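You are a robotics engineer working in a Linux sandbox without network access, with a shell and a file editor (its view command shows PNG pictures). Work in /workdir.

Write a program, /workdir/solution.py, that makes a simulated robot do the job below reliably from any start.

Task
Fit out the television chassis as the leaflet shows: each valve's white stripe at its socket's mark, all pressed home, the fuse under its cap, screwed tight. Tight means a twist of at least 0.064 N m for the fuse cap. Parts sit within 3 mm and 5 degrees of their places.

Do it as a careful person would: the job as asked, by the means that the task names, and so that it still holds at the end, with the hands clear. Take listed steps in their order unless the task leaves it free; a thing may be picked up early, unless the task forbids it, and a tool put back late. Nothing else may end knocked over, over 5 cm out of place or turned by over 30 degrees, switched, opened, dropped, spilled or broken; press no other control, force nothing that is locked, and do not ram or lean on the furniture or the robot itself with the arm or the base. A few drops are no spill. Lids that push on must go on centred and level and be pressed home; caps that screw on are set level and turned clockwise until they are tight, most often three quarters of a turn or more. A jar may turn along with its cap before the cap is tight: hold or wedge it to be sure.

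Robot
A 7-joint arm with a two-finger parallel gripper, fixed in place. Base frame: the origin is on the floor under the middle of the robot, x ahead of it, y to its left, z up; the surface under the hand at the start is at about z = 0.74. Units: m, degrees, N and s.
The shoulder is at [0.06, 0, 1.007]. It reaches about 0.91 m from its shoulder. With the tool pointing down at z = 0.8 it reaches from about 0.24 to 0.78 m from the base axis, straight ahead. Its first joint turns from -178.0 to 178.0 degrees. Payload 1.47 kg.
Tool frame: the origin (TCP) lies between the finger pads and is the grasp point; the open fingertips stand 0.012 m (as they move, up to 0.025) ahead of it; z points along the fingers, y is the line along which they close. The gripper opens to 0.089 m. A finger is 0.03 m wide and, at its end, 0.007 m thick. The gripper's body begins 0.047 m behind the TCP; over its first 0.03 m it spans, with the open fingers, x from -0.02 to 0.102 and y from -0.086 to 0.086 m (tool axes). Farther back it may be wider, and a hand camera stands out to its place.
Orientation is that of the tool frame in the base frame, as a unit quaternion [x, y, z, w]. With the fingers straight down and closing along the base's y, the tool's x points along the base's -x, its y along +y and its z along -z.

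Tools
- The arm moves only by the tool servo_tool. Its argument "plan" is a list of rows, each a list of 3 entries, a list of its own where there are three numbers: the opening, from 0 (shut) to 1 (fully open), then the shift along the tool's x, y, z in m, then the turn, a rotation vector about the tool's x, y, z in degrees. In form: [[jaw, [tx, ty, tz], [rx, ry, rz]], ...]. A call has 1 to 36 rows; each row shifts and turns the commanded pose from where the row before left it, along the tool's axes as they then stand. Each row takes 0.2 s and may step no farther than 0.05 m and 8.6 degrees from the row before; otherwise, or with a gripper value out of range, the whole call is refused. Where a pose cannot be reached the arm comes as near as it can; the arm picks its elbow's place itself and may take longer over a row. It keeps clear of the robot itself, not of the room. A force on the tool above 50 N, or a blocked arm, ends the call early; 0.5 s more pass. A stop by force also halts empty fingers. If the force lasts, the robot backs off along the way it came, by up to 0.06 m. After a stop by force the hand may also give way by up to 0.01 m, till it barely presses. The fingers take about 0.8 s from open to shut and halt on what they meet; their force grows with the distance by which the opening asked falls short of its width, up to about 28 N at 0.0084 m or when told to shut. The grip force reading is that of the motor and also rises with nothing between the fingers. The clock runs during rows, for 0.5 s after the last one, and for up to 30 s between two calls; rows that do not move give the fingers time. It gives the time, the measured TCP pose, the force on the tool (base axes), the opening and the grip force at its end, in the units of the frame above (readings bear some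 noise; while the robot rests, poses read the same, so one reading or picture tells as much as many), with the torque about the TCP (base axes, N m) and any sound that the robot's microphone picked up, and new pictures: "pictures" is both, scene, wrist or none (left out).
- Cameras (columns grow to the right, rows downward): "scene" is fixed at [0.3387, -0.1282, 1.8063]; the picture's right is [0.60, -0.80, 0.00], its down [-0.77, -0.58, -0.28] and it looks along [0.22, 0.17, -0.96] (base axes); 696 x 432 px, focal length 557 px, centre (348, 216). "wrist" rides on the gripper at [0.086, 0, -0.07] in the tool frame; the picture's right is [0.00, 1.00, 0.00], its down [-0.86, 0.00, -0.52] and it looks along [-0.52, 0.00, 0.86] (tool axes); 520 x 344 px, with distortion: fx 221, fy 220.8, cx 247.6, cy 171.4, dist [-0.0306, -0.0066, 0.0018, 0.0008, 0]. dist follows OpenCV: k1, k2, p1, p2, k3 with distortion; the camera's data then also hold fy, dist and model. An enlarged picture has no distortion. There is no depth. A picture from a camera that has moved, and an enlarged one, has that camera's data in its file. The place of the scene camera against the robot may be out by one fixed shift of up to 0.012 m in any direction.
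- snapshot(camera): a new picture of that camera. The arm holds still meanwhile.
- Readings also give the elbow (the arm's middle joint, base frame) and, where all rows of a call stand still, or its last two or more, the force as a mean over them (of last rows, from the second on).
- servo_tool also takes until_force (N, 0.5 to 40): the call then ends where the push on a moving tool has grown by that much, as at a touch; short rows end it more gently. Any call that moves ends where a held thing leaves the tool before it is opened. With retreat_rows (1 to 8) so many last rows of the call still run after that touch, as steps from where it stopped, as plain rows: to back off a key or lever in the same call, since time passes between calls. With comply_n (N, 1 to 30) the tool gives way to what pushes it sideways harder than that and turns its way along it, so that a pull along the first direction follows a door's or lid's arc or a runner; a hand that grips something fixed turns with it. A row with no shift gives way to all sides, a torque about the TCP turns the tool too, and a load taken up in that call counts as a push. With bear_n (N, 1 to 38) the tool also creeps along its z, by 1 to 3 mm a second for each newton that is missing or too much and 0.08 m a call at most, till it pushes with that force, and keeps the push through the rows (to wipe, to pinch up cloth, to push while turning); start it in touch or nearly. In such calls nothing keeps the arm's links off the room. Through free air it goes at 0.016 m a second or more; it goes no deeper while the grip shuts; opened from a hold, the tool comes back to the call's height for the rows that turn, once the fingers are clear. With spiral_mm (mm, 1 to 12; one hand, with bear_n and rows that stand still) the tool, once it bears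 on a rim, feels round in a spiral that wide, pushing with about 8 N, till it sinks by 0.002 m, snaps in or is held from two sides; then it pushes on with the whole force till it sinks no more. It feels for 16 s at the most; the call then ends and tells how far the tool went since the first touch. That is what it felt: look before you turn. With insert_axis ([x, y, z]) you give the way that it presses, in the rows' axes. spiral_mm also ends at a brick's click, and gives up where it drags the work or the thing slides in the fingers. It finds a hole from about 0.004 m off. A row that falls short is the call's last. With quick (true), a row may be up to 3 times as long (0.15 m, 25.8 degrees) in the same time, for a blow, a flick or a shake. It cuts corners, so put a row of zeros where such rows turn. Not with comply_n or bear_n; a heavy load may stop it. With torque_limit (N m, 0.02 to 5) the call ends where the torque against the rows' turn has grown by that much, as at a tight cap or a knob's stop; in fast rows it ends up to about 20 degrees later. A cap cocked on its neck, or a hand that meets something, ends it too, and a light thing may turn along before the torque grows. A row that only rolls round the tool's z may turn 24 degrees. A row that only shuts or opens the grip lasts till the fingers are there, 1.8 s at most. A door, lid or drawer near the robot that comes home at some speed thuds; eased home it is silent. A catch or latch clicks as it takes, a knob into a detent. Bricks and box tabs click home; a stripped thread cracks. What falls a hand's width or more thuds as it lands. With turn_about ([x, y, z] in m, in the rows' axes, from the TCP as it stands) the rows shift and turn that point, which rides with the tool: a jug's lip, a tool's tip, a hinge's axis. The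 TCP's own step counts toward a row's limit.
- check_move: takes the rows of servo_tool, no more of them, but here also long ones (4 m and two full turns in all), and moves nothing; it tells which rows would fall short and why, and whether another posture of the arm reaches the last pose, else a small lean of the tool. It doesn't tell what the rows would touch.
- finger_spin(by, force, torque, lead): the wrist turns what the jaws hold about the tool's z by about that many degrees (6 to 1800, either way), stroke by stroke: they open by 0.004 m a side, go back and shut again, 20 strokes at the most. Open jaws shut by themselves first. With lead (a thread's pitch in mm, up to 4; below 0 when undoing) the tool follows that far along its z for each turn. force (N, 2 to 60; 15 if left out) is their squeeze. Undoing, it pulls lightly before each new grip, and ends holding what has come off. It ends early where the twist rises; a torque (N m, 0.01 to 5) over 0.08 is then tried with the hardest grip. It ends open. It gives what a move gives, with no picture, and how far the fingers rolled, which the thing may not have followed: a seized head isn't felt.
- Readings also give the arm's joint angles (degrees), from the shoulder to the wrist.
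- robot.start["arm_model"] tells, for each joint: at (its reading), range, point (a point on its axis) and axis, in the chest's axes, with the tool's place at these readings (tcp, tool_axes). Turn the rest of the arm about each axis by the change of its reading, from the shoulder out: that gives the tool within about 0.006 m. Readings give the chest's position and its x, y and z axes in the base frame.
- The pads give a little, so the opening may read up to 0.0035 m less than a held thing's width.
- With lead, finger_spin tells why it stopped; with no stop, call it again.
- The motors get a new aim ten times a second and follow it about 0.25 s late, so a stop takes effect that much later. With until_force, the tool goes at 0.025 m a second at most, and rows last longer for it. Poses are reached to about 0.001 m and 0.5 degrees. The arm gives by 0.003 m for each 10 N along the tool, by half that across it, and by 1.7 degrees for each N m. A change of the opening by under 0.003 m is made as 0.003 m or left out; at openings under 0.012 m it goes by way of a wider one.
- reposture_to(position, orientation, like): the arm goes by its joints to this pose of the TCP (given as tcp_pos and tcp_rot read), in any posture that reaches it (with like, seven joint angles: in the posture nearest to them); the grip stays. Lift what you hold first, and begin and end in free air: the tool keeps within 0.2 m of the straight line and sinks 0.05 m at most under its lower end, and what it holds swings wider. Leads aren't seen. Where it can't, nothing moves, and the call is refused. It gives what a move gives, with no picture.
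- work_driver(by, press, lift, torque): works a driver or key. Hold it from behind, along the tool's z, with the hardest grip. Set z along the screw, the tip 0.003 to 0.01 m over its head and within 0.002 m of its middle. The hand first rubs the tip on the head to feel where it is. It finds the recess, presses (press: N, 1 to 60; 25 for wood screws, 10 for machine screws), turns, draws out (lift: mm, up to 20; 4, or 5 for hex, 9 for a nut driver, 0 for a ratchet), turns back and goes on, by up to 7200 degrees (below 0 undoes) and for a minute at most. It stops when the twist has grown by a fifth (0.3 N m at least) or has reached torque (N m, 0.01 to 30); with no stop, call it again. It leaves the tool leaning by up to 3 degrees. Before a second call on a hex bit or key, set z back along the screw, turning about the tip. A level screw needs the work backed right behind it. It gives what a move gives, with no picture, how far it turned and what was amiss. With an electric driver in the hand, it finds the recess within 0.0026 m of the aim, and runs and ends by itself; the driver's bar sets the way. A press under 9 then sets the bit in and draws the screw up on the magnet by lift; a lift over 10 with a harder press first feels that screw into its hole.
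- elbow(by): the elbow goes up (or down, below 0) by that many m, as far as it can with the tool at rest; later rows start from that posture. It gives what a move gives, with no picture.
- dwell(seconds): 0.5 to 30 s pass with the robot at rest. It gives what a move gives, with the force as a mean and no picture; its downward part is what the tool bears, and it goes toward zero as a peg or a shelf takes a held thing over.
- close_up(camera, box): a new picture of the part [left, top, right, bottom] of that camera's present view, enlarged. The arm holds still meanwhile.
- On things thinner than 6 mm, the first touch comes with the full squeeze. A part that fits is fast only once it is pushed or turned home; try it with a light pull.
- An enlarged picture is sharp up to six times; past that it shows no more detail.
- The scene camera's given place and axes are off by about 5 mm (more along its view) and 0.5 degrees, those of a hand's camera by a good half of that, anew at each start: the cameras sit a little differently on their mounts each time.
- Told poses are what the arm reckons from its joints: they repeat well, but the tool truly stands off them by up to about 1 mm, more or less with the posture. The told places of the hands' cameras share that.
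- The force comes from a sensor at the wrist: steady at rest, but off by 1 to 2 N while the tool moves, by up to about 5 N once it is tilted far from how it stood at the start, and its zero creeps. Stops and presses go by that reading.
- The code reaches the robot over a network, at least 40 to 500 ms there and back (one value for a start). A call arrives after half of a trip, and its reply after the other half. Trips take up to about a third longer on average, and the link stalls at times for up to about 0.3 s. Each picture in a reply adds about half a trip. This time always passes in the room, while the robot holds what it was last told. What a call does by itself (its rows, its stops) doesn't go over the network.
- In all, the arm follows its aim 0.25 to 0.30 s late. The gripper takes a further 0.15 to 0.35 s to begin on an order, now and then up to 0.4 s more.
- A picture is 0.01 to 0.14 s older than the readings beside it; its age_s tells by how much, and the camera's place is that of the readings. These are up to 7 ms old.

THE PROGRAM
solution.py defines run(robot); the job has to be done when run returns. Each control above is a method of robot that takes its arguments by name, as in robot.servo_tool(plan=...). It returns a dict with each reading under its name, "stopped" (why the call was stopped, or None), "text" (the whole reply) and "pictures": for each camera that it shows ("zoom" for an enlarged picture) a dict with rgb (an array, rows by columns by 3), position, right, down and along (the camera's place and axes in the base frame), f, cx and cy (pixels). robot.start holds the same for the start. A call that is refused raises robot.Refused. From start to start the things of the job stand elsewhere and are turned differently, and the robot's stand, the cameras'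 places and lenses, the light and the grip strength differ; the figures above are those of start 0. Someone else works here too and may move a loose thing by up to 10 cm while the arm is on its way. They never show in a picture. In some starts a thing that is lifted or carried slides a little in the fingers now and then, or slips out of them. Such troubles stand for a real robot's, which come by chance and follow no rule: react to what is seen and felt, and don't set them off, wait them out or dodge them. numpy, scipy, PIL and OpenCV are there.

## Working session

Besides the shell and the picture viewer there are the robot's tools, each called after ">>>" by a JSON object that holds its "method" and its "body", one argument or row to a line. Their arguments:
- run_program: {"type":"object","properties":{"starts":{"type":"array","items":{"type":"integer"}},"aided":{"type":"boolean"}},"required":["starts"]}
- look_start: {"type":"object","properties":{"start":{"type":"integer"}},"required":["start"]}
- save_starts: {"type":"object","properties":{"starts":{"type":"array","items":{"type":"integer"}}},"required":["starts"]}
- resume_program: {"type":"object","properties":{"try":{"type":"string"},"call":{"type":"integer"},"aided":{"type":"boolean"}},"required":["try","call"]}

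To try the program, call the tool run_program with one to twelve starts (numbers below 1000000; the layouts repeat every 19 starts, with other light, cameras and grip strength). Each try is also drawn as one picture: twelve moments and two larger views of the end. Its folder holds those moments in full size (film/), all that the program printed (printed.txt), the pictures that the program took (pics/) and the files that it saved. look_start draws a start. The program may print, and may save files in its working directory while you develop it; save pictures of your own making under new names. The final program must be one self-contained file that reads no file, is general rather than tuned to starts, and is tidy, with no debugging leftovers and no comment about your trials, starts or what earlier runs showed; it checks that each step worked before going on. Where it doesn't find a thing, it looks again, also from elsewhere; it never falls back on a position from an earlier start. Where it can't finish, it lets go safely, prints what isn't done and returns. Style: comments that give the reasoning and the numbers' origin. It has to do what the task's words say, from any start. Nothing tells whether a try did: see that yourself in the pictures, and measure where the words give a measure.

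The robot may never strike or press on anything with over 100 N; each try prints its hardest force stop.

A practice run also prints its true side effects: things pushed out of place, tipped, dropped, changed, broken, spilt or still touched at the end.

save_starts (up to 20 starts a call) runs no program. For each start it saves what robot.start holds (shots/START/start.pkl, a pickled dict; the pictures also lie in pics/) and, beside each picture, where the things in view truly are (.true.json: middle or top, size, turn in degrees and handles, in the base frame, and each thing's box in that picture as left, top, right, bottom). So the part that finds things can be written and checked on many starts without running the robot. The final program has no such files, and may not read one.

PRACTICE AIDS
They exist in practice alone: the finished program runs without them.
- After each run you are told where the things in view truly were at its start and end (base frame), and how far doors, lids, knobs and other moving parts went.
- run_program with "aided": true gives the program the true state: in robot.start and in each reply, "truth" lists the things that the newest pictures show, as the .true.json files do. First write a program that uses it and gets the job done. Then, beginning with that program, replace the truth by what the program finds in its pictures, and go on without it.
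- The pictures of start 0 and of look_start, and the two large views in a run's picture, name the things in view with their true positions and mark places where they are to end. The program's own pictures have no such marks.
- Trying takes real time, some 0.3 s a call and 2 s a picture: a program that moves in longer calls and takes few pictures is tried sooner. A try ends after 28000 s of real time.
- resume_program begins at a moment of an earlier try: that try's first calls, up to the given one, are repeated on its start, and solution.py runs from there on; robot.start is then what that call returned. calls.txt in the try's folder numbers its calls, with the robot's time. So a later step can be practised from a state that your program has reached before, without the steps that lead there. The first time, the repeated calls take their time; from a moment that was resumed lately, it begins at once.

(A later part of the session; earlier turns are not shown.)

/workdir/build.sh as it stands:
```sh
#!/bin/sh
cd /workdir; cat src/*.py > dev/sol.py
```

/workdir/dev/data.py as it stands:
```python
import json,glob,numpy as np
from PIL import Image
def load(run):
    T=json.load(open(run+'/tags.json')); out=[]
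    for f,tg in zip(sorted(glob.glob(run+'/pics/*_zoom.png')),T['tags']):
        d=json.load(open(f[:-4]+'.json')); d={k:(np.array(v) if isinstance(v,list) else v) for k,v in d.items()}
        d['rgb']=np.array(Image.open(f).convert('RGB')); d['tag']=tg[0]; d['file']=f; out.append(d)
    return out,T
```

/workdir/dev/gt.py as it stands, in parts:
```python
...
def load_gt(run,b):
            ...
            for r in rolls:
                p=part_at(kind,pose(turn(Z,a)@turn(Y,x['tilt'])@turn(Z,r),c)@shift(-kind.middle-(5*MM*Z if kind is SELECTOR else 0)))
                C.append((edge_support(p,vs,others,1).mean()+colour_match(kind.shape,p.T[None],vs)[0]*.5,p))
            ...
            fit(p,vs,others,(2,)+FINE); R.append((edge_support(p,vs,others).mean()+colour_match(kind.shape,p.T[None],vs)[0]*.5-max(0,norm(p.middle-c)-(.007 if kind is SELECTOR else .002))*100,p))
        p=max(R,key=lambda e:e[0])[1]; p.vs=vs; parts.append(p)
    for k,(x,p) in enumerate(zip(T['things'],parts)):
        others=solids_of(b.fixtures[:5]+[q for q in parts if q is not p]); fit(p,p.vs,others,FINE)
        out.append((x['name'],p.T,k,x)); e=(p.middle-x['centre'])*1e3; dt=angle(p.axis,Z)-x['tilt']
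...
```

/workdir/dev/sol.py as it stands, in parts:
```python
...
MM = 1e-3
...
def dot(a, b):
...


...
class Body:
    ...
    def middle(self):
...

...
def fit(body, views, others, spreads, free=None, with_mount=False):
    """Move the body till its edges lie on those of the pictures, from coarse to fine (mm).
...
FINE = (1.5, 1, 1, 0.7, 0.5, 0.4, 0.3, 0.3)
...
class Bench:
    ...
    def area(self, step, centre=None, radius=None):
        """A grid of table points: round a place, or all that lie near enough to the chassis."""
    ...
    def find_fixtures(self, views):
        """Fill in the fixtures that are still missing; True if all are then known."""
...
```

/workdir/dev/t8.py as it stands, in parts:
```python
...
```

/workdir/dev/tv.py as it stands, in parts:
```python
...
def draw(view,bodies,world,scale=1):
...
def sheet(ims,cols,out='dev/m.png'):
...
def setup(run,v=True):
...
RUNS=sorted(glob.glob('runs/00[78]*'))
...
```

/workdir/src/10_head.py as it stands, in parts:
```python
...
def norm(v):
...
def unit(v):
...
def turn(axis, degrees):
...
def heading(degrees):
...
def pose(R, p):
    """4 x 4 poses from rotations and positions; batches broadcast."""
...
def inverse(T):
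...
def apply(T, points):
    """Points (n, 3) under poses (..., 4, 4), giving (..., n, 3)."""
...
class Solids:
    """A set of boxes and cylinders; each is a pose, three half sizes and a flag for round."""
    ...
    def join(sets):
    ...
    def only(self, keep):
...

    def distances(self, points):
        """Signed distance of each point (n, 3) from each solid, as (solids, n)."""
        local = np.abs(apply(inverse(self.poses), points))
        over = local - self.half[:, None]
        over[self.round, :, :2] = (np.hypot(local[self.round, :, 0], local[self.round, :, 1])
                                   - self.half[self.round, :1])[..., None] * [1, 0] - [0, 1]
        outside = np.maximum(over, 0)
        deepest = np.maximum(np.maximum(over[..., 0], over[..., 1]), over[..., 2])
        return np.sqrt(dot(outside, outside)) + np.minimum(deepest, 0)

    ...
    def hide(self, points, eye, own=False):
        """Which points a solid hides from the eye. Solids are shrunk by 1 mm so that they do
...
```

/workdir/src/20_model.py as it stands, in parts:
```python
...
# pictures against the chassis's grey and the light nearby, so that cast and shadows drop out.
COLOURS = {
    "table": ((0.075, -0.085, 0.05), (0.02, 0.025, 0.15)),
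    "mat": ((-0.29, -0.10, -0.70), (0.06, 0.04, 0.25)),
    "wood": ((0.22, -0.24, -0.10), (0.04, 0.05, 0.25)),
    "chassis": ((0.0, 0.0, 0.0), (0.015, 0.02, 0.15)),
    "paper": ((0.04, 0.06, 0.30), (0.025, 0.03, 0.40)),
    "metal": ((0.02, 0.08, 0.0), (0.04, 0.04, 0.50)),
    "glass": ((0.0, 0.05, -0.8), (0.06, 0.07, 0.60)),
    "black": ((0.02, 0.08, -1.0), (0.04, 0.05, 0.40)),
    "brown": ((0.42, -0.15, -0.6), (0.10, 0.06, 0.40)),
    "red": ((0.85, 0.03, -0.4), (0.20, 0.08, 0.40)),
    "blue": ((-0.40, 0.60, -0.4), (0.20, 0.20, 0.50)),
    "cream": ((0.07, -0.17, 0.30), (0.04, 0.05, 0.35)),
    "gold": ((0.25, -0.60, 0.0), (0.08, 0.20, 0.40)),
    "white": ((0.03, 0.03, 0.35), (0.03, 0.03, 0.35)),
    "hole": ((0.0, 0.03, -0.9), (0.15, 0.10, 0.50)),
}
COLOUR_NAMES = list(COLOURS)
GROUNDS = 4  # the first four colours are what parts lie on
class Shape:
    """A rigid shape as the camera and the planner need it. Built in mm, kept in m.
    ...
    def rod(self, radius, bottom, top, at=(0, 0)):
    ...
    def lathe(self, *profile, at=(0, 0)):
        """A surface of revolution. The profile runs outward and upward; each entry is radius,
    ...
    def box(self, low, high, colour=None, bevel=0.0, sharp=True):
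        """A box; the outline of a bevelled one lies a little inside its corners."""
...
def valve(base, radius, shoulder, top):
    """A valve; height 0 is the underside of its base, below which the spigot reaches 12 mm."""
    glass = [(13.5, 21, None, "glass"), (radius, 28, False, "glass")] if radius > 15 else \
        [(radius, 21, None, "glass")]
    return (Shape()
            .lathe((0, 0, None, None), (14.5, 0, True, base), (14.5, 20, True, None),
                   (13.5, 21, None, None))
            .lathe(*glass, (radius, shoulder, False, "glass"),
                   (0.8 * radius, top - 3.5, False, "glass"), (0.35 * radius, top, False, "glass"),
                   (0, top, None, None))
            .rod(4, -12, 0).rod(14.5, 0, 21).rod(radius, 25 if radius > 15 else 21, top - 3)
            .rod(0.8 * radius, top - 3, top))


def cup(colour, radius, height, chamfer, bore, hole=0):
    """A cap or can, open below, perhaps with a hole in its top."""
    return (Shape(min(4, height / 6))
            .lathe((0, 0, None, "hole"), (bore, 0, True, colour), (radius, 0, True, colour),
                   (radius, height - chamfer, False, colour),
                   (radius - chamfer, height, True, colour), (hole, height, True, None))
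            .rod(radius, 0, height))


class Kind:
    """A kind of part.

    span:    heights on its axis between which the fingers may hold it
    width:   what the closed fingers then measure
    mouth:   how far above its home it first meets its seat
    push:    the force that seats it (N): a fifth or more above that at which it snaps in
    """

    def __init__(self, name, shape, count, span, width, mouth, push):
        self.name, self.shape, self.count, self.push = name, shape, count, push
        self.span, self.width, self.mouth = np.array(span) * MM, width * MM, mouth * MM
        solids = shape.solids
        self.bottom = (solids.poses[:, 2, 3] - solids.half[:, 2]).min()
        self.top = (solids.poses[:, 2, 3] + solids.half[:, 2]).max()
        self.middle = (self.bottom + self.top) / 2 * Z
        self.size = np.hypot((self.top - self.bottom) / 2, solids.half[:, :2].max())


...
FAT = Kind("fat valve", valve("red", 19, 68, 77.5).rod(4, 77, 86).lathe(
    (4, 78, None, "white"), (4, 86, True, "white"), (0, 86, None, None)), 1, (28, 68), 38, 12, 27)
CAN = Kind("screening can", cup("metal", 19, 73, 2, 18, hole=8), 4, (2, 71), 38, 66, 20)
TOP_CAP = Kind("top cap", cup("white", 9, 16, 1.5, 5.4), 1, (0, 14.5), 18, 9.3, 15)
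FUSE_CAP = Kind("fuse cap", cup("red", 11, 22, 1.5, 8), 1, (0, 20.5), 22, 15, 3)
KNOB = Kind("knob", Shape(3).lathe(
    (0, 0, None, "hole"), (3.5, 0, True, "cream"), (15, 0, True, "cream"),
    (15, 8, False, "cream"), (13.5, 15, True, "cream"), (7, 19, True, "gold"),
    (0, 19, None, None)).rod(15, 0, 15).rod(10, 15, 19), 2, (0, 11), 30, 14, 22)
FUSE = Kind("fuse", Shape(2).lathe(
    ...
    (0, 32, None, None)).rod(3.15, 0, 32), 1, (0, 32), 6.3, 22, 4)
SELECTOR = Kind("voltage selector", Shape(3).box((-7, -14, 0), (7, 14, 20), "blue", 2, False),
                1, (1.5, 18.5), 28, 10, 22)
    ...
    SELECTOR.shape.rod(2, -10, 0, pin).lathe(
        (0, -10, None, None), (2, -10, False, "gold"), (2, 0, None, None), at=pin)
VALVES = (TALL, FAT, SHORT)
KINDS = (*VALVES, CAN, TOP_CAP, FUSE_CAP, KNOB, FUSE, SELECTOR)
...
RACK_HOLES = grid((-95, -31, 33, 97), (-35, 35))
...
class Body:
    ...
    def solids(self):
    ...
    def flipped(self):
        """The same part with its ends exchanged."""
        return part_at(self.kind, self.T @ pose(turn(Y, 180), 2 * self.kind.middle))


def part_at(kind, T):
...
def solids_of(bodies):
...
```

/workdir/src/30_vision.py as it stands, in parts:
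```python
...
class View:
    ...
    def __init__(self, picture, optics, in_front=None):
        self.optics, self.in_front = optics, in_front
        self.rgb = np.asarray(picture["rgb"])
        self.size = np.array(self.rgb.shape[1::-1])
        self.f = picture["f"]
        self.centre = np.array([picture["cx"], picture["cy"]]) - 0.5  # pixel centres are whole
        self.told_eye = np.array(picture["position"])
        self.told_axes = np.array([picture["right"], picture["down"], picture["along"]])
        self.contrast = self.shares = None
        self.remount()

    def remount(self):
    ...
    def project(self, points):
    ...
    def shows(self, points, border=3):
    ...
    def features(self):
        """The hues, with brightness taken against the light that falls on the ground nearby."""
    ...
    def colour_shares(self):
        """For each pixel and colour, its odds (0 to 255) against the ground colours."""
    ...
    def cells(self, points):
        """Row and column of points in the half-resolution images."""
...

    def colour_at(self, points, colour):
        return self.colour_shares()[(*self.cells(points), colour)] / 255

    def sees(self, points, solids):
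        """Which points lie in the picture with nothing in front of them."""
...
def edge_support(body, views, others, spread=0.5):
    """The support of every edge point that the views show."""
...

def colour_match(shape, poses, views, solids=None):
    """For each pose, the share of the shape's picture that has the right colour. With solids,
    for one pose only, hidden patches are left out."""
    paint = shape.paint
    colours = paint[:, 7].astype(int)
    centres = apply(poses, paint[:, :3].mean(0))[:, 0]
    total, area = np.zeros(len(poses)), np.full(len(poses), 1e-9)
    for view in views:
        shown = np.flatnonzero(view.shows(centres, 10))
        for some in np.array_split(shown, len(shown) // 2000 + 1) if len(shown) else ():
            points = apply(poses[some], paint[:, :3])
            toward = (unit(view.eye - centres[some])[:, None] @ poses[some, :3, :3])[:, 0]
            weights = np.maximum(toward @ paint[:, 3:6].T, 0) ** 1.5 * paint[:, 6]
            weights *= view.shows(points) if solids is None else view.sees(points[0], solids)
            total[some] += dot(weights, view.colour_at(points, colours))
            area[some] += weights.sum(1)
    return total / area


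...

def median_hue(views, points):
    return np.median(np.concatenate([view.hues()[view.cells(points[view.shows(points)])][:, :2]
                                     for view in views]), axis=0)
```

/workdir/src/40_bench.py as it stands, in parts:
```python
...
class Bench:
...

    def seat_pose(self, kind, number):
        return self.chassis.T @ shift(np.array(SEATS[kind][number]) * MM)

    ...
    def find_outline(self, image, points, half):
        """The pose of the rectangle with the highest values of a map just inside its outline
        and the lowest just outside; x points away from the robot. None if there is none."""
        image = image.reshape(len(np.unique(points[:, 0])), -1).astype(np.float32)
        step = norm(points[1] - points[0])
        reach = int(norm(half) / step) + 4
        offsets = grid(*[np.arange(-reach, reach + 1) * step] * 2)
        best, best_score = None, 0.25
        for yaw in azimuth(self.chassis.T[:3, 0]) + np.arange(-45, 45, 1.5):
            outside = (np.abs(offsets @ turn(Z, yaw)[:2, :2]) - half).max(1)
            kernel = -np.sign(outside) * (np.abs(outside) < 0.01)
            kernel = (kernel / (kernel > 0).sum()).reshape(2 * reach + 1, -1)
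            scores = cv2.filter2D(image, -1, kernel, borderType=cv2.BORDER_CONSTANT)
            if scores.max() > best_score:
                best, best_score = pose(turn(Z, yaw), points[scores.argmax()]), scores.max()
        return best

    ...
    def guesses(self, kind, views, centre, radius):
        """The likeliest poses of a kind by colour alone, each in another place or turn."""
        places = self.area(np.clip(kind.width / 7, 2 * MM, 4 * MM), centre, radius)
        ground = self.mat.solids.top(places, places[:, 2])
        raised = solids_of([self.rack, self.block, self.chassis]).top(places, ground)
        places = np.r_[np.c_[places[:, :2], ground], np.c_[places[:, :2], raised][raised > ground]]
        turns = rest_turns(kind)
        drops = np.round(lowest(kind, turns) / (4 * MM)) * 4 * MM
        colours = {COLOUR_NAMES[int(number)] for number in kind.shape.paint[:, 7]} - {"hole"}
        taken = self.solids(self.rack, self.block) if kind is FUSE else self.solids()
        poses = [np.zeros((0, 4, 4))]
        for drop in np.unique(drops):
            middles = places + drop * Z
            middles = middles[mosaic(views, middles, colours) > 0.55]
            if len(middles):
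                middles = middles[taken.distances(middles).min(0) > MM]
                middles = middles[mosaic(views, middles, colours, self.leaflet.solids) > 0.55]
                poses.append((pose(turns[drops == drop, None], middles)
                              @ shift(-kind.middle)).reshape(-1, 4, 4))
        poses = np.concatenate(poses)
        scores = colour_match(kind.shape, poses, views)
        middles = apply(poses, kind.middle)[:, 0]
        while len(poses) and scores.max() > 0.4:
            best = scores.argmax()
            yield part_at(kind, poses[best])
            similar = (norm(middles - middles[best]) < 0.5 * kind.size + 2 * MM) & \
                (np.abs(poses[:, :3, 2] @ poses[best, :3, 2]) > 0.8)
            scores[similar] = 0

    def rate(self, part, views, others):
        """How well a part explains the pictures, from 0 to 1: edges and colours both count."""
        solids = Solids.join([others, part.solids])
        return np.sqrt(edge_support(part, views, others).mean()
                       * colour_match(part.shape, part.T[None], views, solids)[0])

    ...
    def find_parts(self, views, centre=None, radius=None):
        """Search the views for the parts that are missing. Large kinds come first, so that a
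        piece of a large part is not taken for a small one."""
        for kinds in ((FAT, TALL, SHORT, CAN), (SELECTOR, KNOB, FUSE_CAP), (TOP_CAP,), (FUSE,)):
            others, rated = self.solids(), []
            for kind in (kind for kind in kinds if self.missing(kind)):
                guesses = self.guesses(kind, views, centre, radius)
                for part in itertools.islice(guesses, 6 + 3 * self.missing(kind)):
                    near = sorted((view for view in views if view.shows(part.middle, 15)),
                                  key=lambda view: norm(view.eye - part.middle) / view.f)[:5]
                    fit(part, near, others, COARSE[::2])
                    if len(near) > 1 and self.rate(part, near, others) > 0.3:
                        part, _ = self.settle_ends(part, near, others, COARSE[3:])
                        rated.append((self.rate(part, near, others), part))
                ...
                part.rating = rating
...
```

```bash
cd /workdir; python - <<'E'
p='src/20_model.py'; s=open(p).read()
s=s.replace('''            .lathe((0, 0, None, None), (14.5, 0, True, base), (14.5, 20, True, None),
                   (13.5, 21, None, None))
            .lathe(*glass, (radius, shoulder, False, "glass"),
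                   (0.8 * radius, top - 3.5, False, "glass"), (0.35 * radius, top, False, "glass"),
                   (0, top, None, None))''','''            .lathe((0, 0, None, None), (14.3, 0, True, base), (14.3, 20, True, None),
                   (13.5, 21, None, None))
            .lathe(*glass, (radius - 0.2, shoulder, False, "glass"),
                   (0.82 * radius, top - 3.4, False, "glass"), (0.4 * radius, top, False, "glass"),
                   (0, top, None, None))''')
s=s.replace('cup("metal", 19, 73, 2, 18, hole=8)','cup("metal", 18.7, 73, 1.6, 18, hole=7.8)').replace('cup("white", 9, 16, 1.5, 5.4)','cup("white", 9, 16, 1, 5.2)').replace('cup("red", 11, 22, 1.5, 8)','cup("red", 10.9, 22, 0.7, 8.2)')
s=s.replace('''    (15, 8, False, "cream"), (13.5, 15, True, "cream"), (7, 19, True, "gold"),
    (0, 19, None, None)).rod(15, 0, 15).rod(10, 15, 19), 2, (0, 11), 30, 14, 22)''','''    (15, 16, False, "cream"), (14.2, 17, True, "cream"), (7, 19.5, True, "gold"),
    (0, 19.5, None, None)).rod(15, 0, 17).rod(10, 17, 19), 2, (0, 16), 30, 14, 22)''')
open(p,'w').write(s)
E
./build.sh; cat > dev/t10.py <<'E'
from tv import *
from gt import load_gt
ims=[]
for run in RUNS:
    b,V,T,cal=setup(run,False); b.find_fixtures(V('survey')); G=load_gt(run,b)
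    for p in G:
        if p.kind.name==sys.argv[1]:
            for v in V('part%d'%p.k):
                im=draw(v,[p],b.fixtures+G); w=im.shape[1]; ims.append(cv2.resize(im[:,w//6:w*5//6],(260,260),interpolation=cv2.INTER_AREA))
sheet(ims[:24],6)
E
python dev/t10.py 'voltage selector'
```

```text
(no output)
```

View /workdir/dev/m.png

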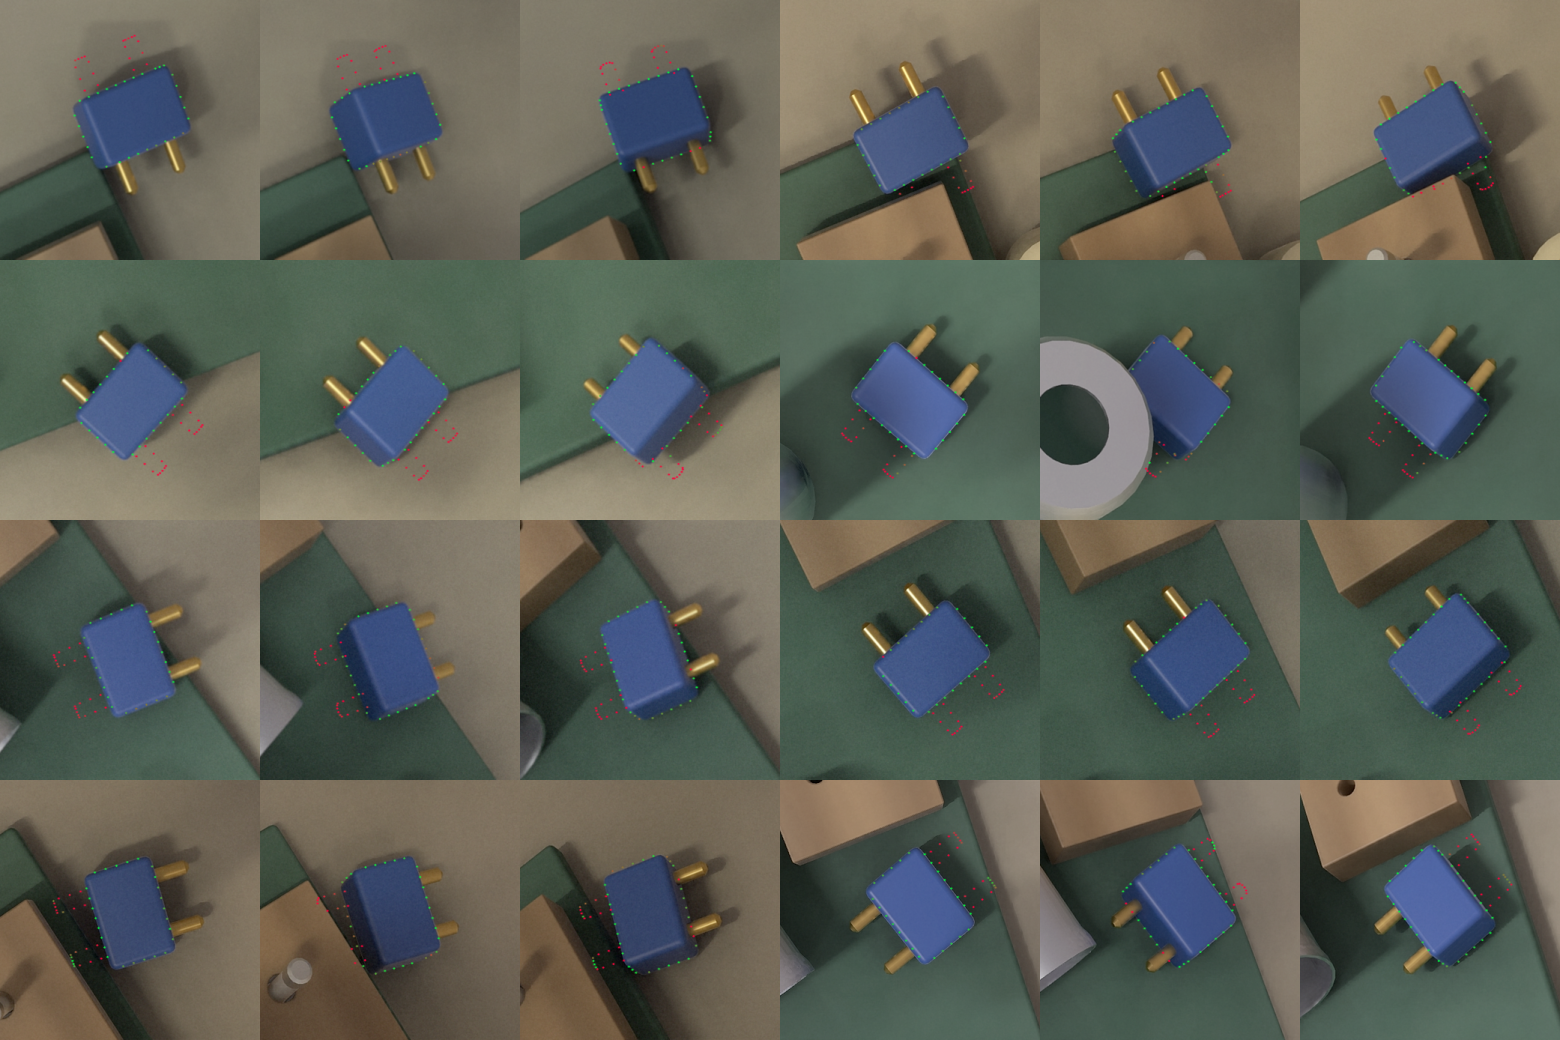

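```bash
cd /workdir; python - <<'E'
p='src/20_model.py'; s=open(p).read()
s=s.replace('''        return part_at(self.kind, self.T @ pose(turn(Y, 180), 2 * self.kind.middle))''','''        centre = np.average(self.shape.paint[:, 2], weights=self.shape.paint[:, 6])
        return part_at(self.kind, self.T @ pose(turn(Y, 180), 2 * centre * Z))''')
s=s.replace('''(0, -10, None, None), (2, -10, False, "gold"), (2, 0, None, None), at=pin)''','''(0, -10, None, None), (1.2, -10, False, None), (2, -8.8, False, "gold"),
        (2, 0, None, None), at=pin)''')
open(p,'w').write(s)
p='dev/gt.py'; s=open(p).read()
s=s.replace("p=max(R,key=lambda e:e[0])[1]; p.vs=vs","p=max(R,key=lambda e:e[0])[1]\n        if kind is SELECTOR: p=max((fit(q,vs,others,FINE) for q in (p.flipped(),p)),key=lambda q:edge_support(q,vs,others).mean()); print(apply(inverse(p.T),c)*1e3)\n        p.vs=vs")
open(p,'w').write(s)
E
./build.sh; python dev/gt.py | grep -v valve; cat > dev/col.py <<'E'
from tv import *
from gt import load_gt
from collections import defaultdict
D=defaultdict(list)
for run in RUNS:
    b,V,T,cal=setup(run,False); S=V('survey'); b.find_fixtures(S); G=load_gt(run,b); world=b.fixtures+G
    F={id(v):v.features() for v in S}
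    for p in G+[b.chassis]:
        oth=solids_of([q for q in world if q is not p]); paint=p.shape.paint; P=apply(p.T,paint[:,:3]); N=paint[:,3:6]@p.T[:3,:3].T
        for v in S:
            if not v.shows(p.middle,0): continue
            face=dot(unit(v.eye-P),N); ok=(face>.45)&v.sees(P,oth)&~p.shape.solids.hide(paint[:,:3],apply(inverse(p.T),v.eye)[0],True)
            f=F[id(v)][v.cells(P[ok])]
            for ff,c,w,z in zip(f,paint[ok,7],(face**1.5*paint[:,6])[ok],paint[ok,2]):
                n=COLOUR_NAMES[int(c)]
                if n=='glass' and z>p.kind.top-(.02 if p.kind is FAT else .011): n='dome'
                D[(p.kind.name if p.kind else 'chassis',n)].append((*ff,w,int(run.split('start')[1])))
    pts=b.area(.012); allS=solids_of(world)
    for name,h,body in (('table',0,None),('mat',.008,b.mat),('wood',.022,b.rack)):
        P=pts+h*Z
        P=P[(body.solids.distances(P-.001*Z)[0]<0)&(body.solids.distances(P+[.005,.005,-.001])[0]<0)&(body.solids.distances(P-[.005,.005,.001])[0]<0)] if body else P[(P[:,0]>.3)&(P[:,0]<.75)&(b.mat.solids.distances(P)[0]>.01)&(P[:,1]<.55)]
        if name=='wood': P=P[norm(P[:,None,:2]-apply(b.rack.T,np.c_[RACK_HOLES,0*RACK_HOLES[:,0]]*MM)[:,:2]).min(1)>.015]
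        for v in S:
            ok=v.sees(P+.001*Z,allS); f=F[id(v)][v.cells(P[ok])]
            if name=='table': f=f-[*(b.optics.colours[0,0,:2]-[.056,-.075]),0]
            D[('ground',name)]+=[(*ff,1,int(run.split('start')[1])) for ff in f[::3]]
pickle.dump(dict(D),open('dev/col.pkl','wb'))
for k in sorted(D):
    A=np.array(D[k]); q=np.percentile(A[:,:3],[5,25,50,75,95],axis=0,weights=A[:,3],method='inverted_cdf')
    print('%-28s'%' '.join(k),'%5d'%len(A),*q.T)
E
python dev/col.py
```

```text
[[-0.56  0.26  5.43]]
   16 voltage selector [ 4.55 -0.14  0.76] dt -1.6 t 90 sup 0.75
runs/007_start0
[[-0.94 -0.09  4.74]]
   13 voltage selector [-5.23 -0.49  1.  ] dt -0.7 t 90 sup 0.81
runs/007_start3
[[-2.07  0.51  5.51]]
   9 voltage selector [-3.83 -2.6   1.76] dt 3.9 t 90 sup 0.61
runs/008_start12
[[-0.86  0.12  4.64]]
   12 voltage selector [-2.57  4.61  1.26] dt -4.4 t 90 sup 0.76
runs/008_start14
[[-1.38  1.02  6.29]]
   11 screening can [-1.25 -1.34  1.12] dt 0.9 t 90 sup 0.80
   12 round knob [-0.99 -0.48  1.25] dt 0.6 t 0 sup 0.84
   14 voltage selector [0.05 3.85 1.39] dt 0.1 t 90 sup 0.70
runs/008_start2
[[0.43 0.41 4.89]]
   14 voltage selector [-4.81 -1.74 -0.54] dt 1.7 t 90 sup 0.70
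runs/008_start7
[[-0.52  0.68  4.47]]
   16 voltage selector [0.82 5.51 0.53] dt -0.2 t 90 sup 0.75
runs/008_start8
[[-1.86 -0.54  4.26]]
   13 screening can [-0.87 -1.25  1.1 ] dt 0.9 t 90 sup 0.82
   15 voltage selector [ 1.25 -5.62  1.87] dt -0.4 t 90 sup 0.78
   16 fuse cap [-0.95 -0.65  1.18] dt 2.0 t 0 sup 0.76
runs/008_start9
chassis black                 1203 [-0.01  0.    0.01  0.03  0.06] [0.04 0.07 0.09 0.11 0.14] [-1.17 -0.99 -0.82 -0.4  -0.09]
chassis brown                  344 [0.16 0.32 0.41 0.46 0.49] [-0.25 -0.21 -0.15 -0.08 -0.  ] [-0.72 -0.62 -0.52 -0.43  0.07]
chassis chassis                339 [-0.01 -0.    0.    0.    0.01] [-0.02 -0.01  0.    0.01  0.02] [-0.37  0.05  0.09  0.12  0.17]
chassis red                    248 [0.38 0.69 0.87 1.04 1.14] [0.   0.02 0.04 0.05 0.06] [-0.76 -0.59 -0.46 -0.37  0.08]
fat valve dome                 107 [-0.04 -0.02  0.    0.02  0.06] [-0.09  0.    0.09  0.11  0.23] [-0.81 -0.53 -0.42 -0.31  0.06]
fat valve glass                620 [-0.04 -0.01  0.01  0.04  0.18] [-0.11 -0.05  0.02  0.08  0.12] [-1.12 -0.87 -0.65 -0.41  0.02]
fat valve red                  210 [0.56 0.85 1.03 1.14 1.21] [-0.1  -0.02  0.    0.03  0.06] [-0.84 -0.61 -0.47 -0.26  0.08]
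fat valve white                 52 [-0.01  0.01  0.02  0.03  0.04] [-0.02  0.02  0.03  0.05  0.08] [-0.15  0.01  0.15  0.36  0.55]
fuse white                     312 [0.02 0.05 0.06 0.09 0.16] [-0.12 -0.02  0.02  0.04  0.05] [-0.31  0.1   0.22  0.33  0.65]
fuse cap hole                   10 [1.4  1.45 1.5  1.53 1.6 ] [-0.15 -0.13 -0.12 -0.03 -0.02] [-1.99 -1.77 -1.7  -1.62 -1.53]
fuse cap red                   384 [0.63 0.85 1.05 1.11 1.16] [-0.08  0.    0.02  0.04  0.06] [-0.95 -0.65 -0.6  -0.54 -0.27]
ground mat                    7251 [-0.34 -0.31 -0.29 -0.27 -0.03] [-0.15 -0.12 -0.11 -0.1  -0.07] [-1.43 -0.76 -0.63 -0.55 -0.4 ]
ground table                 19388 [0.04 0.06 0.07 0.08 0.09] [-0.1  -0.08 -0.07 -0.06 -0.05] [-0.06  0.03  0.06  0.08  0.12]
ground wood                   2086 [0.16 0.18 0.2  0.23 0.25] [-0.28 -0.25 -0.22 -0.18 -0.14] [-0.31 -0.11 -0.01  0.05  0.15]
knob cream                    1580 [0.05 0.06 0.07 0.08 0.1 ] [-0.18 -0.15 -0.14 -0.13 -0.1 ] [-0.37  0.24  0.34  0.42  0.53]
knob gold                      447 [0.16 0.22 0.25 0.26 0.27] [-0.59 -0.57 -0.55 -0.53 -0.47] [-0.36 -0.25 -0.16  0.08  0.58]
screening can hole              58 [-0.04 -0.03 -0.02 -0.01  0.01] [0.03 0.08 0.09 0.1  0.12] [-1.27 -0.99 -0.86 -0.43 -0.07]
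screening can metal           4505 [-0.06 -0.01  0.01  0.03  0.05] [-0.    0.06  0.09  0.1   0.12] [-0.33  0.06  0.25  0.51  0.93]
short valve black              529 [-0.01  0.01  0.02  0.05  0.15] [-0.13  0.05  0.07  0.09  0.11] [-1.35 -1.09 -0.92 -0.54 -0.2 ]
short valve dome              1315 [-0.05 -0.03 -0.01  0.01  0.09] [-0.11  0.    0.09  0.11  0.16] [-0.83 -0.57 -0.42 -0.17  0.37]
short valve glass              796 [-0.03 -0.01  0.01  0.03  0.11] [-0.14 -0.07 -0.03  0.02  0.09] [-1.32 -0.96 -0.7  -0.38  0.  ]
tall valve brown               160 [0.27 0.41 0.48 0.51 0.56] [-0.54 -0.34 -0.27 -0.16 -0.06] [-1.37 -0.87 -0.6  -0.38 -0.1 ]
tall valve dome                936 [-0.05 -0.03 -0.01  0.01  0.07] [-0.08  0.06  0.1   0.12  0.17] [-0.7  -0.48 -0.31 -0.04  0.49]
tall valve glass               574 [-0.08 -0.01  0.01  0.05  0.2 ] [-0.21 -0.08 -0.03  0.04  0.13] [-1.27 -0.9  -0.68 -0.32  0.11]
top cap hole                    16 [0.02 0.04 0.05 0.06 0.08] [-0.15 -0.07 -0.05 -0.04 -0.02] [-1.18 -0.83 -0.59 -0.47 -0.11]
top cap white                  676 [-0.    0.02  0.02  0.03  0.05] [-0.03  0.01  0.02  0.03  0.04] [-0.24  0.31  0.42  0.5   0.64]
voltage selector blue          621 [-0.38 -0.33 -0.29 -0.24 -0.14] [0.43 0.57 0.63 0.67 0.69] [-0.62 -0.42 -0.34 -0.24 -0.07]
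voltage selector gold          120 [0.03 0.12 0.16 0.2  0.23] [-0.51 -0.43 -0.38 -0.29 -0.13] [-0.71 -0.35 -0.25 -0.08  0.13]/workdir/dev/col.py:14: RuntimeWarning: invalid value encountered in power
  for ff,c,w,z in zip(f,paint[ok,7],(face**1.5*paint[:,6])[ok],paint[ok,2]):
```

```bash
cd /workdir; python - <<'E'
p='src/20_model.py'; s=open(p).read()
old=s[s.index('COLOURS = {'):s.index('COLOUR_NAMES =')]
new='''COLOURS = {
    "table": ((0.06, -0.075, 0.05), (0.022, 0.022, 0.12)),
    "mat": ((-0.29, -0.11, -0.65), (0.04, 0.03, 0.25)),
    "wood": ((0.20, -0.22, -0.03), (0.04, 0.05, 0.18)),
    "chassis": ((0.0, 0.0, 0.08), (0.012, 0.015, 0.12)),
    "metal": ((0.01, 0.085, 0.28), (0.03, 0.03, 0.38)),
    "mirror": ((-0.01, 0.095, -0.35), (0.035, 0.045, 0.35)),
    "glass": ((0.01, -0.01, -0.68), (0.05, 0.08, 0.40)),
    "black": ((0.02, 0.08, -0.85), (0.03, 0.04, 0.35)),
    "brown": ((0.45, -0.22, -0.57), (0.08, 0.11, 0.30)),
    "red": ((1.0, 0.02, -0.55), (0.18, 0.05, 0.25)),
    "blue": ((-0.29, 0.62, -0.33), (0.07, 0.08, 0.20)),
    "cream": ((0.07, -0.14, 0.33), (0.02, 0.025, 0.20)),
    "gold": ((0.23, -0.52, -0.12), (0.05, 0.09, 0.30)),
    "white": ((0.03, 0.02, 0.35), (0.025, 0.025, 0.20)),
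}
'''
s=s.replace(old,new)
s=s.replace('''.lathe(*glass, (radius - 0.2, shoulder, False, "glass"),
                   (0.82 * radius, top - 3.4, False, "glass"), (0.4 * radius, top, False, "glass"),
                   (0, top, None, None))''','''.lathe(*glass, (radius - 0.2, shoulder, False, "mirror"),
                   (0.82 * radius, top - 3.4, False, "mirror"),
                   (0.4 * radius, top, False, "mirror"), (0, top, None, None))''')
s=s.replace('.lathe((0, 0, None, "hole"), (bore, 0, True, colour)','.lathe((0, 0, None, None), (bore, 0, True, colour)').replace('(0, 0, None, "hole"), (3.5','(0, 0, None, None), (3.5')
old=s[s.index('SELECTOR = Kind('):s.index('VALVES = (')]
s=s.replace(old,'''SELECTOR = Kind("voltage selector", selector(), 1, (1.5, 18.5), 28, 10, 22)
''')
s=s.replace('''class Kind:
''','''def selector():
    shape = Shape(3).box((-7, -14, 0), (7, 14, 20), "blue", 2, False)
    for pin in ((0, -8), (0, 8)):
        shape.rod(2, -10, 0, pin).lathe((0, -10, None, None), (1.2, -10, False, None),
                                        (2, -8.8, False, "gold"), (2, 0, None, None), at=pin)
    return shape


class Kind:
''')
open(p,'w').write(s)

p='src/10_head.py'; s=open(p).read()
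s=s.replace('''    def distances(self, points):''','''    def outlines(self):
        """Sixteen points round each solid, whose hull encloses it."""
        octagon = heading(np.arange(22.5, 360, 45)) * 1.08
        ring = np.where(self.round[:, None, None], octagon, np.sign(octagon))
        return apply(self.poses, np.concatenate([ring - Z, ring + Z], 1) * self.half[:, None])

    def distances(self, points):''')
open(p,'w').write(s)

p='src/30_vision.py'; s=open(p).read()
s=s.replace('''        self.contrast = self.shares = None
''','''        self.contrast = self.shares = None
        self.ignore(solids_of([]))
''').replace('''        self.ignore(solids_of([]))
        self.remount()''','''        self.remount()
        self.ignore(solids_of([]))''')
s=s.replace('''    def colour_at(self, points, colour):
        return self.colour_shares()[(*self.cells(points), colour)] / 255
''','''    def ignore(self, solids):
        """Let the colours of known things, and of the hand, not count in a search."""
        self.counts = np.ones(self.size[::-1] // 2, np.uint8)
        if self.in_front is not None:
            solids = Solids.join([solids, self.in_front])
        for outline in solids.outlines():
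            if ((outline - self.eye) @ self.axes[2]).max() > 0.02:
                corners = np.clip(self.project(outline) / 2, -5000, 5000).astype(np.int32)
                cv2.fillConvexPoly(self.counts, cv2.convexHull(corners), 0)
''')
old=s[s.index('def colour_match('):s.index('def median_hue')]
new='''def colour_match(shape, poses, views):
    """For each pose, the share of the shape's picture that has the right colour. Patches that
    do not count weigh a little against it, so that a glimpse is not taken for a match."""
    paint = shape.paint
    colours = paint[:, 7].astype(int)
    centres = apply(poses, paint[:, :3].mean(0))[:, 0]
    total, area = np.zeros(len(poses)), np.full(len(poses), 1e-9)
    for view in views:
        shown = np.flatnonzero(view.shows(centres, 10))
        for some in np.array_split(shown, len(shown) // 2000 + 1) if len(shown) else ():
            points = apply(poses[some], paint[:, :3])
            toward = (unit(view.eye - centres[some])[:, None] @ poses[some, :3, :3])[:, 0]
            weights = np.maximum(toward @ paint[:, 3:6].T, 0) ** 1.5 * paint[:, 6]
            cells = view.cells(points)
            counts = view.counts[cells] * view.shows(points)
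            total[some] += dot(weights * counts, view.colour_shares()[(*cells, colours)] / 255)
            area[some] += dot(weights, 0.15 + 0.85 * counts)
    return total / area


def mosaic(views, points, colours, unseen=0.0):
    """How far each point looks like one of the colours, as a mean over the views."""
    numbers = [COLOUR_NAMES.index(colour) for colour in colours]
    total, count = np.full(len(points), 1e-9 * unseen), np.full(len(points), 1e-9)
    for view in views:
        shown = np.flatnonzero(view.shows(points))
        shown = shown[view.counts[view.cells(points[shown])] > 0]
        shares = view.colour_shares()[view.cells(points[shown])]
        total[shown] += np.minimum(shares[:, numbers].sum(1) / 255, 1)
        count[shown] += 1
    return total / count


'''
s=s.replace(old,new)
open(p,'w').write(s)

p='src/40_bench.py'; s=open(p).read()
s=s.replace(''' - {"hole"}''','')
s=s.replace('''                middles = middles[mosaic(views, middles, colours, self.leaflet.solids) > 0.55]
''','')
s=s.replace('''        solids = Solids.join([others, part.solids])
        return np.sqrt(edge_support(part, views, others).mean()
                       * colour_match(part.shape, part.T[None], views, solids)[0])''','''        return np.sqrt(edge_support(part, views, others).mean()
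                       * colour_match(part.shape, part.T[None], views)[0])''')
s=s.replace('''    def seat_pose(''','''    def clutter(self, *without):
        """The solids whose colours could be taken for a part's: all but the grounds."""
        fittings = self.chassis.solids.only(slice(1, None))
        return Solids.join([fittings, self.leaflet.solids.only([0]),
                            solids_of(part for part in self.parts if part not in without)])

    def seat_pose(''')
s=s.replace('''            others, rated = self.solids(), []
''','''            others, rated = self.solids(), []
            for view in views:
                view.ignore(self.clutter())
''')
open(p,'w').write(s)
E
sed -i 's/-(5\*MM\*Z if kind is SELECTOR else 0)//' dev/gt.py; ./build.sh
cat > dev/t11.py <<'E'
from tv import *
b,V,T,cal=setup('runs/008_start2',False); S=V('survey'); b.find_fixtures(S)
pts=b.area(3*MM)+.004*Z; n=len(np.unique(pts[:,0]))
im=1-mosaic(S,pts,['table'],1); 
sheet([(np.dstack([im.reshape(n,-1)[::-1,::-1]]*3)*255).astype(np.uint8)]+[S[k].rgb for k in (15,16,17,18,19)],3)
points=b.area(4*MM)+4*MM*Z; image = 1 - mosaic(S, points, ["table"], unseen=1); image[apply(inverse(b.mat.T), points)[:, 0] < .145] = 0
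print(b.find_outline(image,points,np.array([.02,.21])), b.leaflet and b.leaflet.T)
E
python dev/t11.py
```

```text
[[ 1.    0.    0.    0.9 ]
 [-0.    1.    0.   -0.03]
 [ 0.    0.    1.    0.74]
 [ 0.    0.    0.    1.  ]] None
```

View /workdir/dev/m.png

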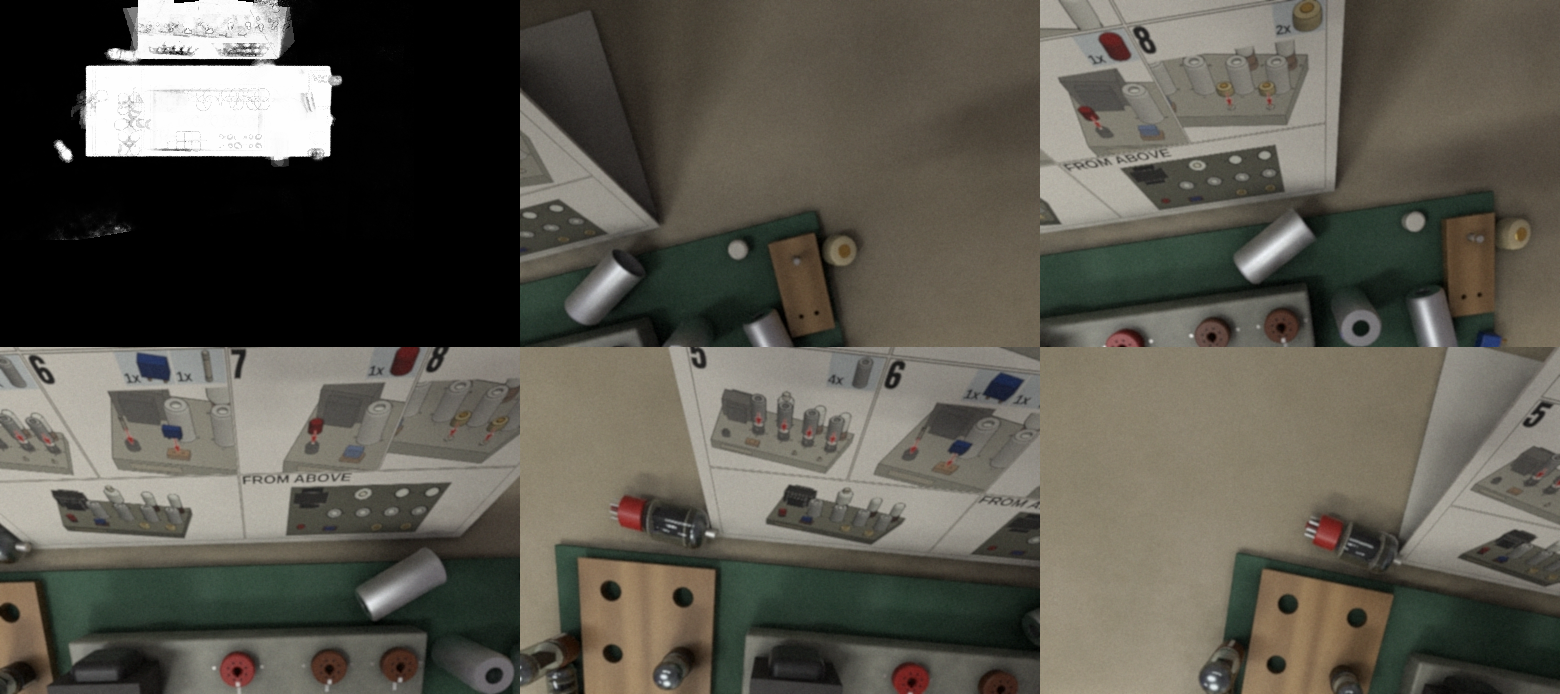

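```bash
cd /workdir; sed -i 's/borderType=cv2.BORDER_CONSTANT/borderType=cv2.BORDER_REPLICATE/' src/40_bench.py; ./build.sh; python dev/gt.py >/dev/null; python dev/t8.py
```

```text
runs/007_start0 False 19.6 min rating 0.50
    MISS tall valve [0.624, 0.38, 0.794] t0
    MISS short valve [0.496, 0.31, 0.783] t0
    MISS short valve [0.624, 0.31, 0.783] t0
    MISS cartridge fuse [0.687, -0.26, 0.764] t0
    FALSE short valve [ 837.24 -168.44  788.1 ] r0.55 t126
runs/007_start3 False 21.5 min rating 0.58
    MISS short valve [0.496, 0.31, 0.783] t0
    MISS short valve [0.624, 0.31, 0.783] t0
    MISS tall valve [0.56, 0.31, 0.794] t0
    MISS valve top cap [0.763, -0.194, 0.748] t180
    MISS cartridge fuse [0.687, -0.26, 0.764] t0
    FALSE fuse cap [ 521.32 -278.59  759.1 ] r0.70 t3
runs/008_start12 False 14.8 min rating 0.54
    MISS tall valve [0.624, 0.38, 0.794] t0
    MISS short valve [0.496, 0.31, 0.783] t0
    MISS short valve [0.624, 0.31, 0.783] t0
    MISS tall valve [0.56, 0.31, 0.794] t0
    MISS screening can [0.632, -0.137, 0.784] t0
    MISS screening can [0.697, -0.137, 0.784] t0
    off voltage selector [-4.26 -2.92 -8.63] dt -79 t90 r0.66
    MISS valve top cap [0.723, -0.211, 0.756] t0
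    MISS cartridge fuse [0.687, -0.26, 0.764] t0
runs/008_start14 False 16.1 min rating 0.45
    MISS tall valve [0.674, 0.33, 0.794] t0
    MISS short valve [0.546, 0.26, 0.783] t0
    MISS short valve [0.674, 0.26, 0.783] t0
    MISS tall valve [0.61, 0.26, 0.794] t0
    MISS screening can [0.612, -0.187, 0.784] t0
    MISS screening can [0.682, -0.187, 0.784] t0
    MISS valve top cap [0.744, -0.223, 0.756] t0
    MISS cartridge fuse [0.737, -0.31, 0.764] t0
    FALSE short valve [682.36 113.72 798.  ] r0.45 t59
    FALSE fuse cap [ 512.17 -282.12  758.88] r0.71 t2
runs/008_start2 False 20.9 min rating 0.58
    MISS tall valve [0.626, 0.328, 0.792] t0
    MISS fat valve [0.757, 0.229, 0.758] t90
    MISS short valve [0.496, 0.21, 0.783] t0
    MISS short valve [0.624, 0.21, 0.783] t0
    MISS tall valve [0.56, 0.21, 0.794] t0
    MISS screening can [0.632, -0.237, 0.784] t0
    MISS valve top cap [0.709, -0.307, 0.756] t0
    MISS cartridge fuse [0.687, -0.36, 0.764] t0
    off voltage selector [-0.12  6.49 -1.46] dt -78 t90 r0.60
    FALSE fuse cap [ 508.91 -354.34  760.16] r0.70 t2
runs/008_start7 False 19.8 min rating 0.51
    MISS tall valve [0.624, 0.38, 0.794] t0
    MISS short valve [0.624, 0.31, 0.783] t0
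    MISS tall valve [0.56, 0.31, 0.794] t0
    MISS cartridge fuse [0.687, -0.26, 0.764] t0
    FALSE tall valve [615.03 166.99 791.35] r0.51 t1
runs/008_start8 False 16.2 min rating 0.64
    MISS short valve [0.502, 0.359, 0.758] t80
    MISS short valve [0.624, 0.21, 0.783] t0
    MISS tall valve [0.56, 0.21, 0.794] t0
    MISS screening can [0.562, -0.237, 0.784] t0
    MISS screening can [0.632, -0.237, 0.784] t0
    MISS screening can [0.697, -0.237, 0.784] t0
    MISS valve top cap [0.692, -0.297, 0.756] t0
    MISS cartridge fuse [0.687, -0.36, 0.764] t0
runs/008_start9 False 16.4 min rating 0.51
    MISS short valve [0.61, 0.43, 0.783] t0
    MISS short valve [0.674, 0.36, 0.783] t0
    off tall valve [-0.49 -1.06 10.67] dt 2 t0 r0.51
    MISS valve top cap [0.761, -0.135, 0.756] t0
    MISS cartridge fuse [0.737, -0.21, 0.764] t0
```

```bash
cd /workdir; cat > dev/t12.py <<'E'
from tv import *
from gt import load_gt
for run in [r for r in RUNS if r.split('start')[1] in sys.argv[1:]]:
    b,V,T,cal=setup(run,False); S=V('survey'); b.find_fixtures(S); G=load_gt(run,b)
    for v in S: v.ignore(b.clutter())
    for p in G:
        colours={COLOUR_NAMES[int(n)] for n in p.kind.shape.paint[:,7]}
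        near=[v for v in S if v.shows(p.middle,15)]
        print('%-18s t%3d n%d mos %.2f col %.2f edge %.2f'%(p.kind.name,p.truth['tilt'],len(near),mosaic(S,p.middle[None],colours)[0],colour_match(p.shape,p.T[None],S)[0],edge_support(p,near,b.solids()).mean()),np.array([colour_match(p.shape,p.T[None],[v])[0] for v in near]))
E
python dev/t12.py 14 2
```

```text
short valve        t 92 n3 mos 0.62 col 0.83 edge 0.49 [0.74 0.86 0.87]
short valve        t 92 n5 mos 0.67 col 0.77 edge 0.41 [0.76 0.76 0.84 0.78 0.73]
fat valve          t 90 n3 mos 0.97 col 0.75 edge 0.58 [0.62 0.82 0.77]
tall valve         t  0 n5 mos 0.69 col 0.52 edge 0.65 [0.51 0.67 0.5  0.48 0.49]
short valve        t  0 n4 mos 0.99 col 0.56 edge 0.69 [0.54 0.53 0.56 0.6 ]
short valve        t  0 n3 mos 1.00 col 0.56 edge 0.65 [0.59 0.58 0.52]
tall valve         t  0 n4 mos 0.86 col 0.46 edge 0.50 [0.37 0.27 0.61 0.66]
screening can      t 90 n5 mos 0.99 col 0.79 edge 0.73 [0.82 0.85 0.73 0.76 0.77]
screening can      t  0 n4 mos 0.68 col 0.55 edge 0.64 [0.43 0.52 0.82 0.53]
screening can      t  0 n5 mos 0.82 col 0.57 edge 0.60 [0.42 0.77 0.56 0.61 0.5 ]
knob               t  0 n6 mos 0.63 col 0.85 edge 0.80 [0.88 0.93 0.87 0.81 0.86 0.76]
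top cap            t  0 n6 mos 0.97 col 0.68 edge 0.56 [0.73 0.7  0.58 0.71 0.78 0.62]
voltage selector   t 90 n4 mos 0.97 col 0.76 edge 0.51 [0.86 0.85 0.94 0.4 ]
fuse               t  0 n6 mos 0.15 col 0.40 edge 0.53 [0.32 0.46 0.3  0.48 0.77 0.3 ]
screening can      t 90 n5 mos 0.99 col 0.82 edge 0.86 [0.78 0.74 0.81 0.89 0.84]
knob               t  0 n6 mos 0.70 col 0.89 edge 0.72 [0.84 0.96 0.86 0.94 0.93 0.8 ]
short valve        t 92 n4 mos 0.75 col 0.79 edge 0.44 [0.76 0.83 0.82 0.74]
short valve        t 92 n4 mos 0.82 col 0.73 edge 0.39 [0.7  0.88 0.74 0.58]
tall valve         t  0 n4 mos 0.60 col 0.51 edge 0.42 [0.56 0.64 0.3  0.6 ]
fat valve          t 90 n3 mos 0.00 col 0.35 edge 0.44 [0.35 0.48 0.22]
short valve        t  0 n4 mos 1.00 col 0.53 edge 0.55 [0.52 0.51 0.49 0.59]
short valve        t  0 n3 mos 0.84 col 0.59 edge 0.48 [0.6  0.6  0.56]
tall valve         t  0 n4 mos 0.84 col 0.54 edge 0.37 [0.44 0.47 0.62 0.68]
screening can      t 90 n6 mos 0.96 col 0.80 edge 0.62 [0.79 0.86 0.71 0.82 0.8  0.77]
screening can      t 90 n5 mos 0.99 col 0.86 edge 0.50 [0.85 0.91 0.86 0.86 0.89]
screening can      t  0 n5 mos 0.87 col 0.59 edge 0.56 [0.46 0.77 0.61 0.59 0.56]
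top cap            t  0 n5 mos 0.97 col 0.73 edge 0.50 [0.73 0.75 0.64 0.76 0.77]
screening can      t 90 n4 mos 0.99 col 0.79 edge 0.69 [0.85 0.81 0.74 0.75]
knob               t  0 n5 mos 0.90 col 0.87 edge 0.72 [0.79 0.93 0.93 0.87 0.84]
fuse               t  0 n6 mos 0.30 col 0.40 edge 0.48 [0.33 0.47 0.29 0.5  0.63 0.33]
voltage selector   t 90 n4 mos 0.95 col 0.80 edge 0.44 [0.82 0.76 0.97 0.65]
knob               t 17 n6 mos 0.99 col 0.90 edge 0.64 [0.85 0.94 0.95 0.96 0.92 0.79]
```

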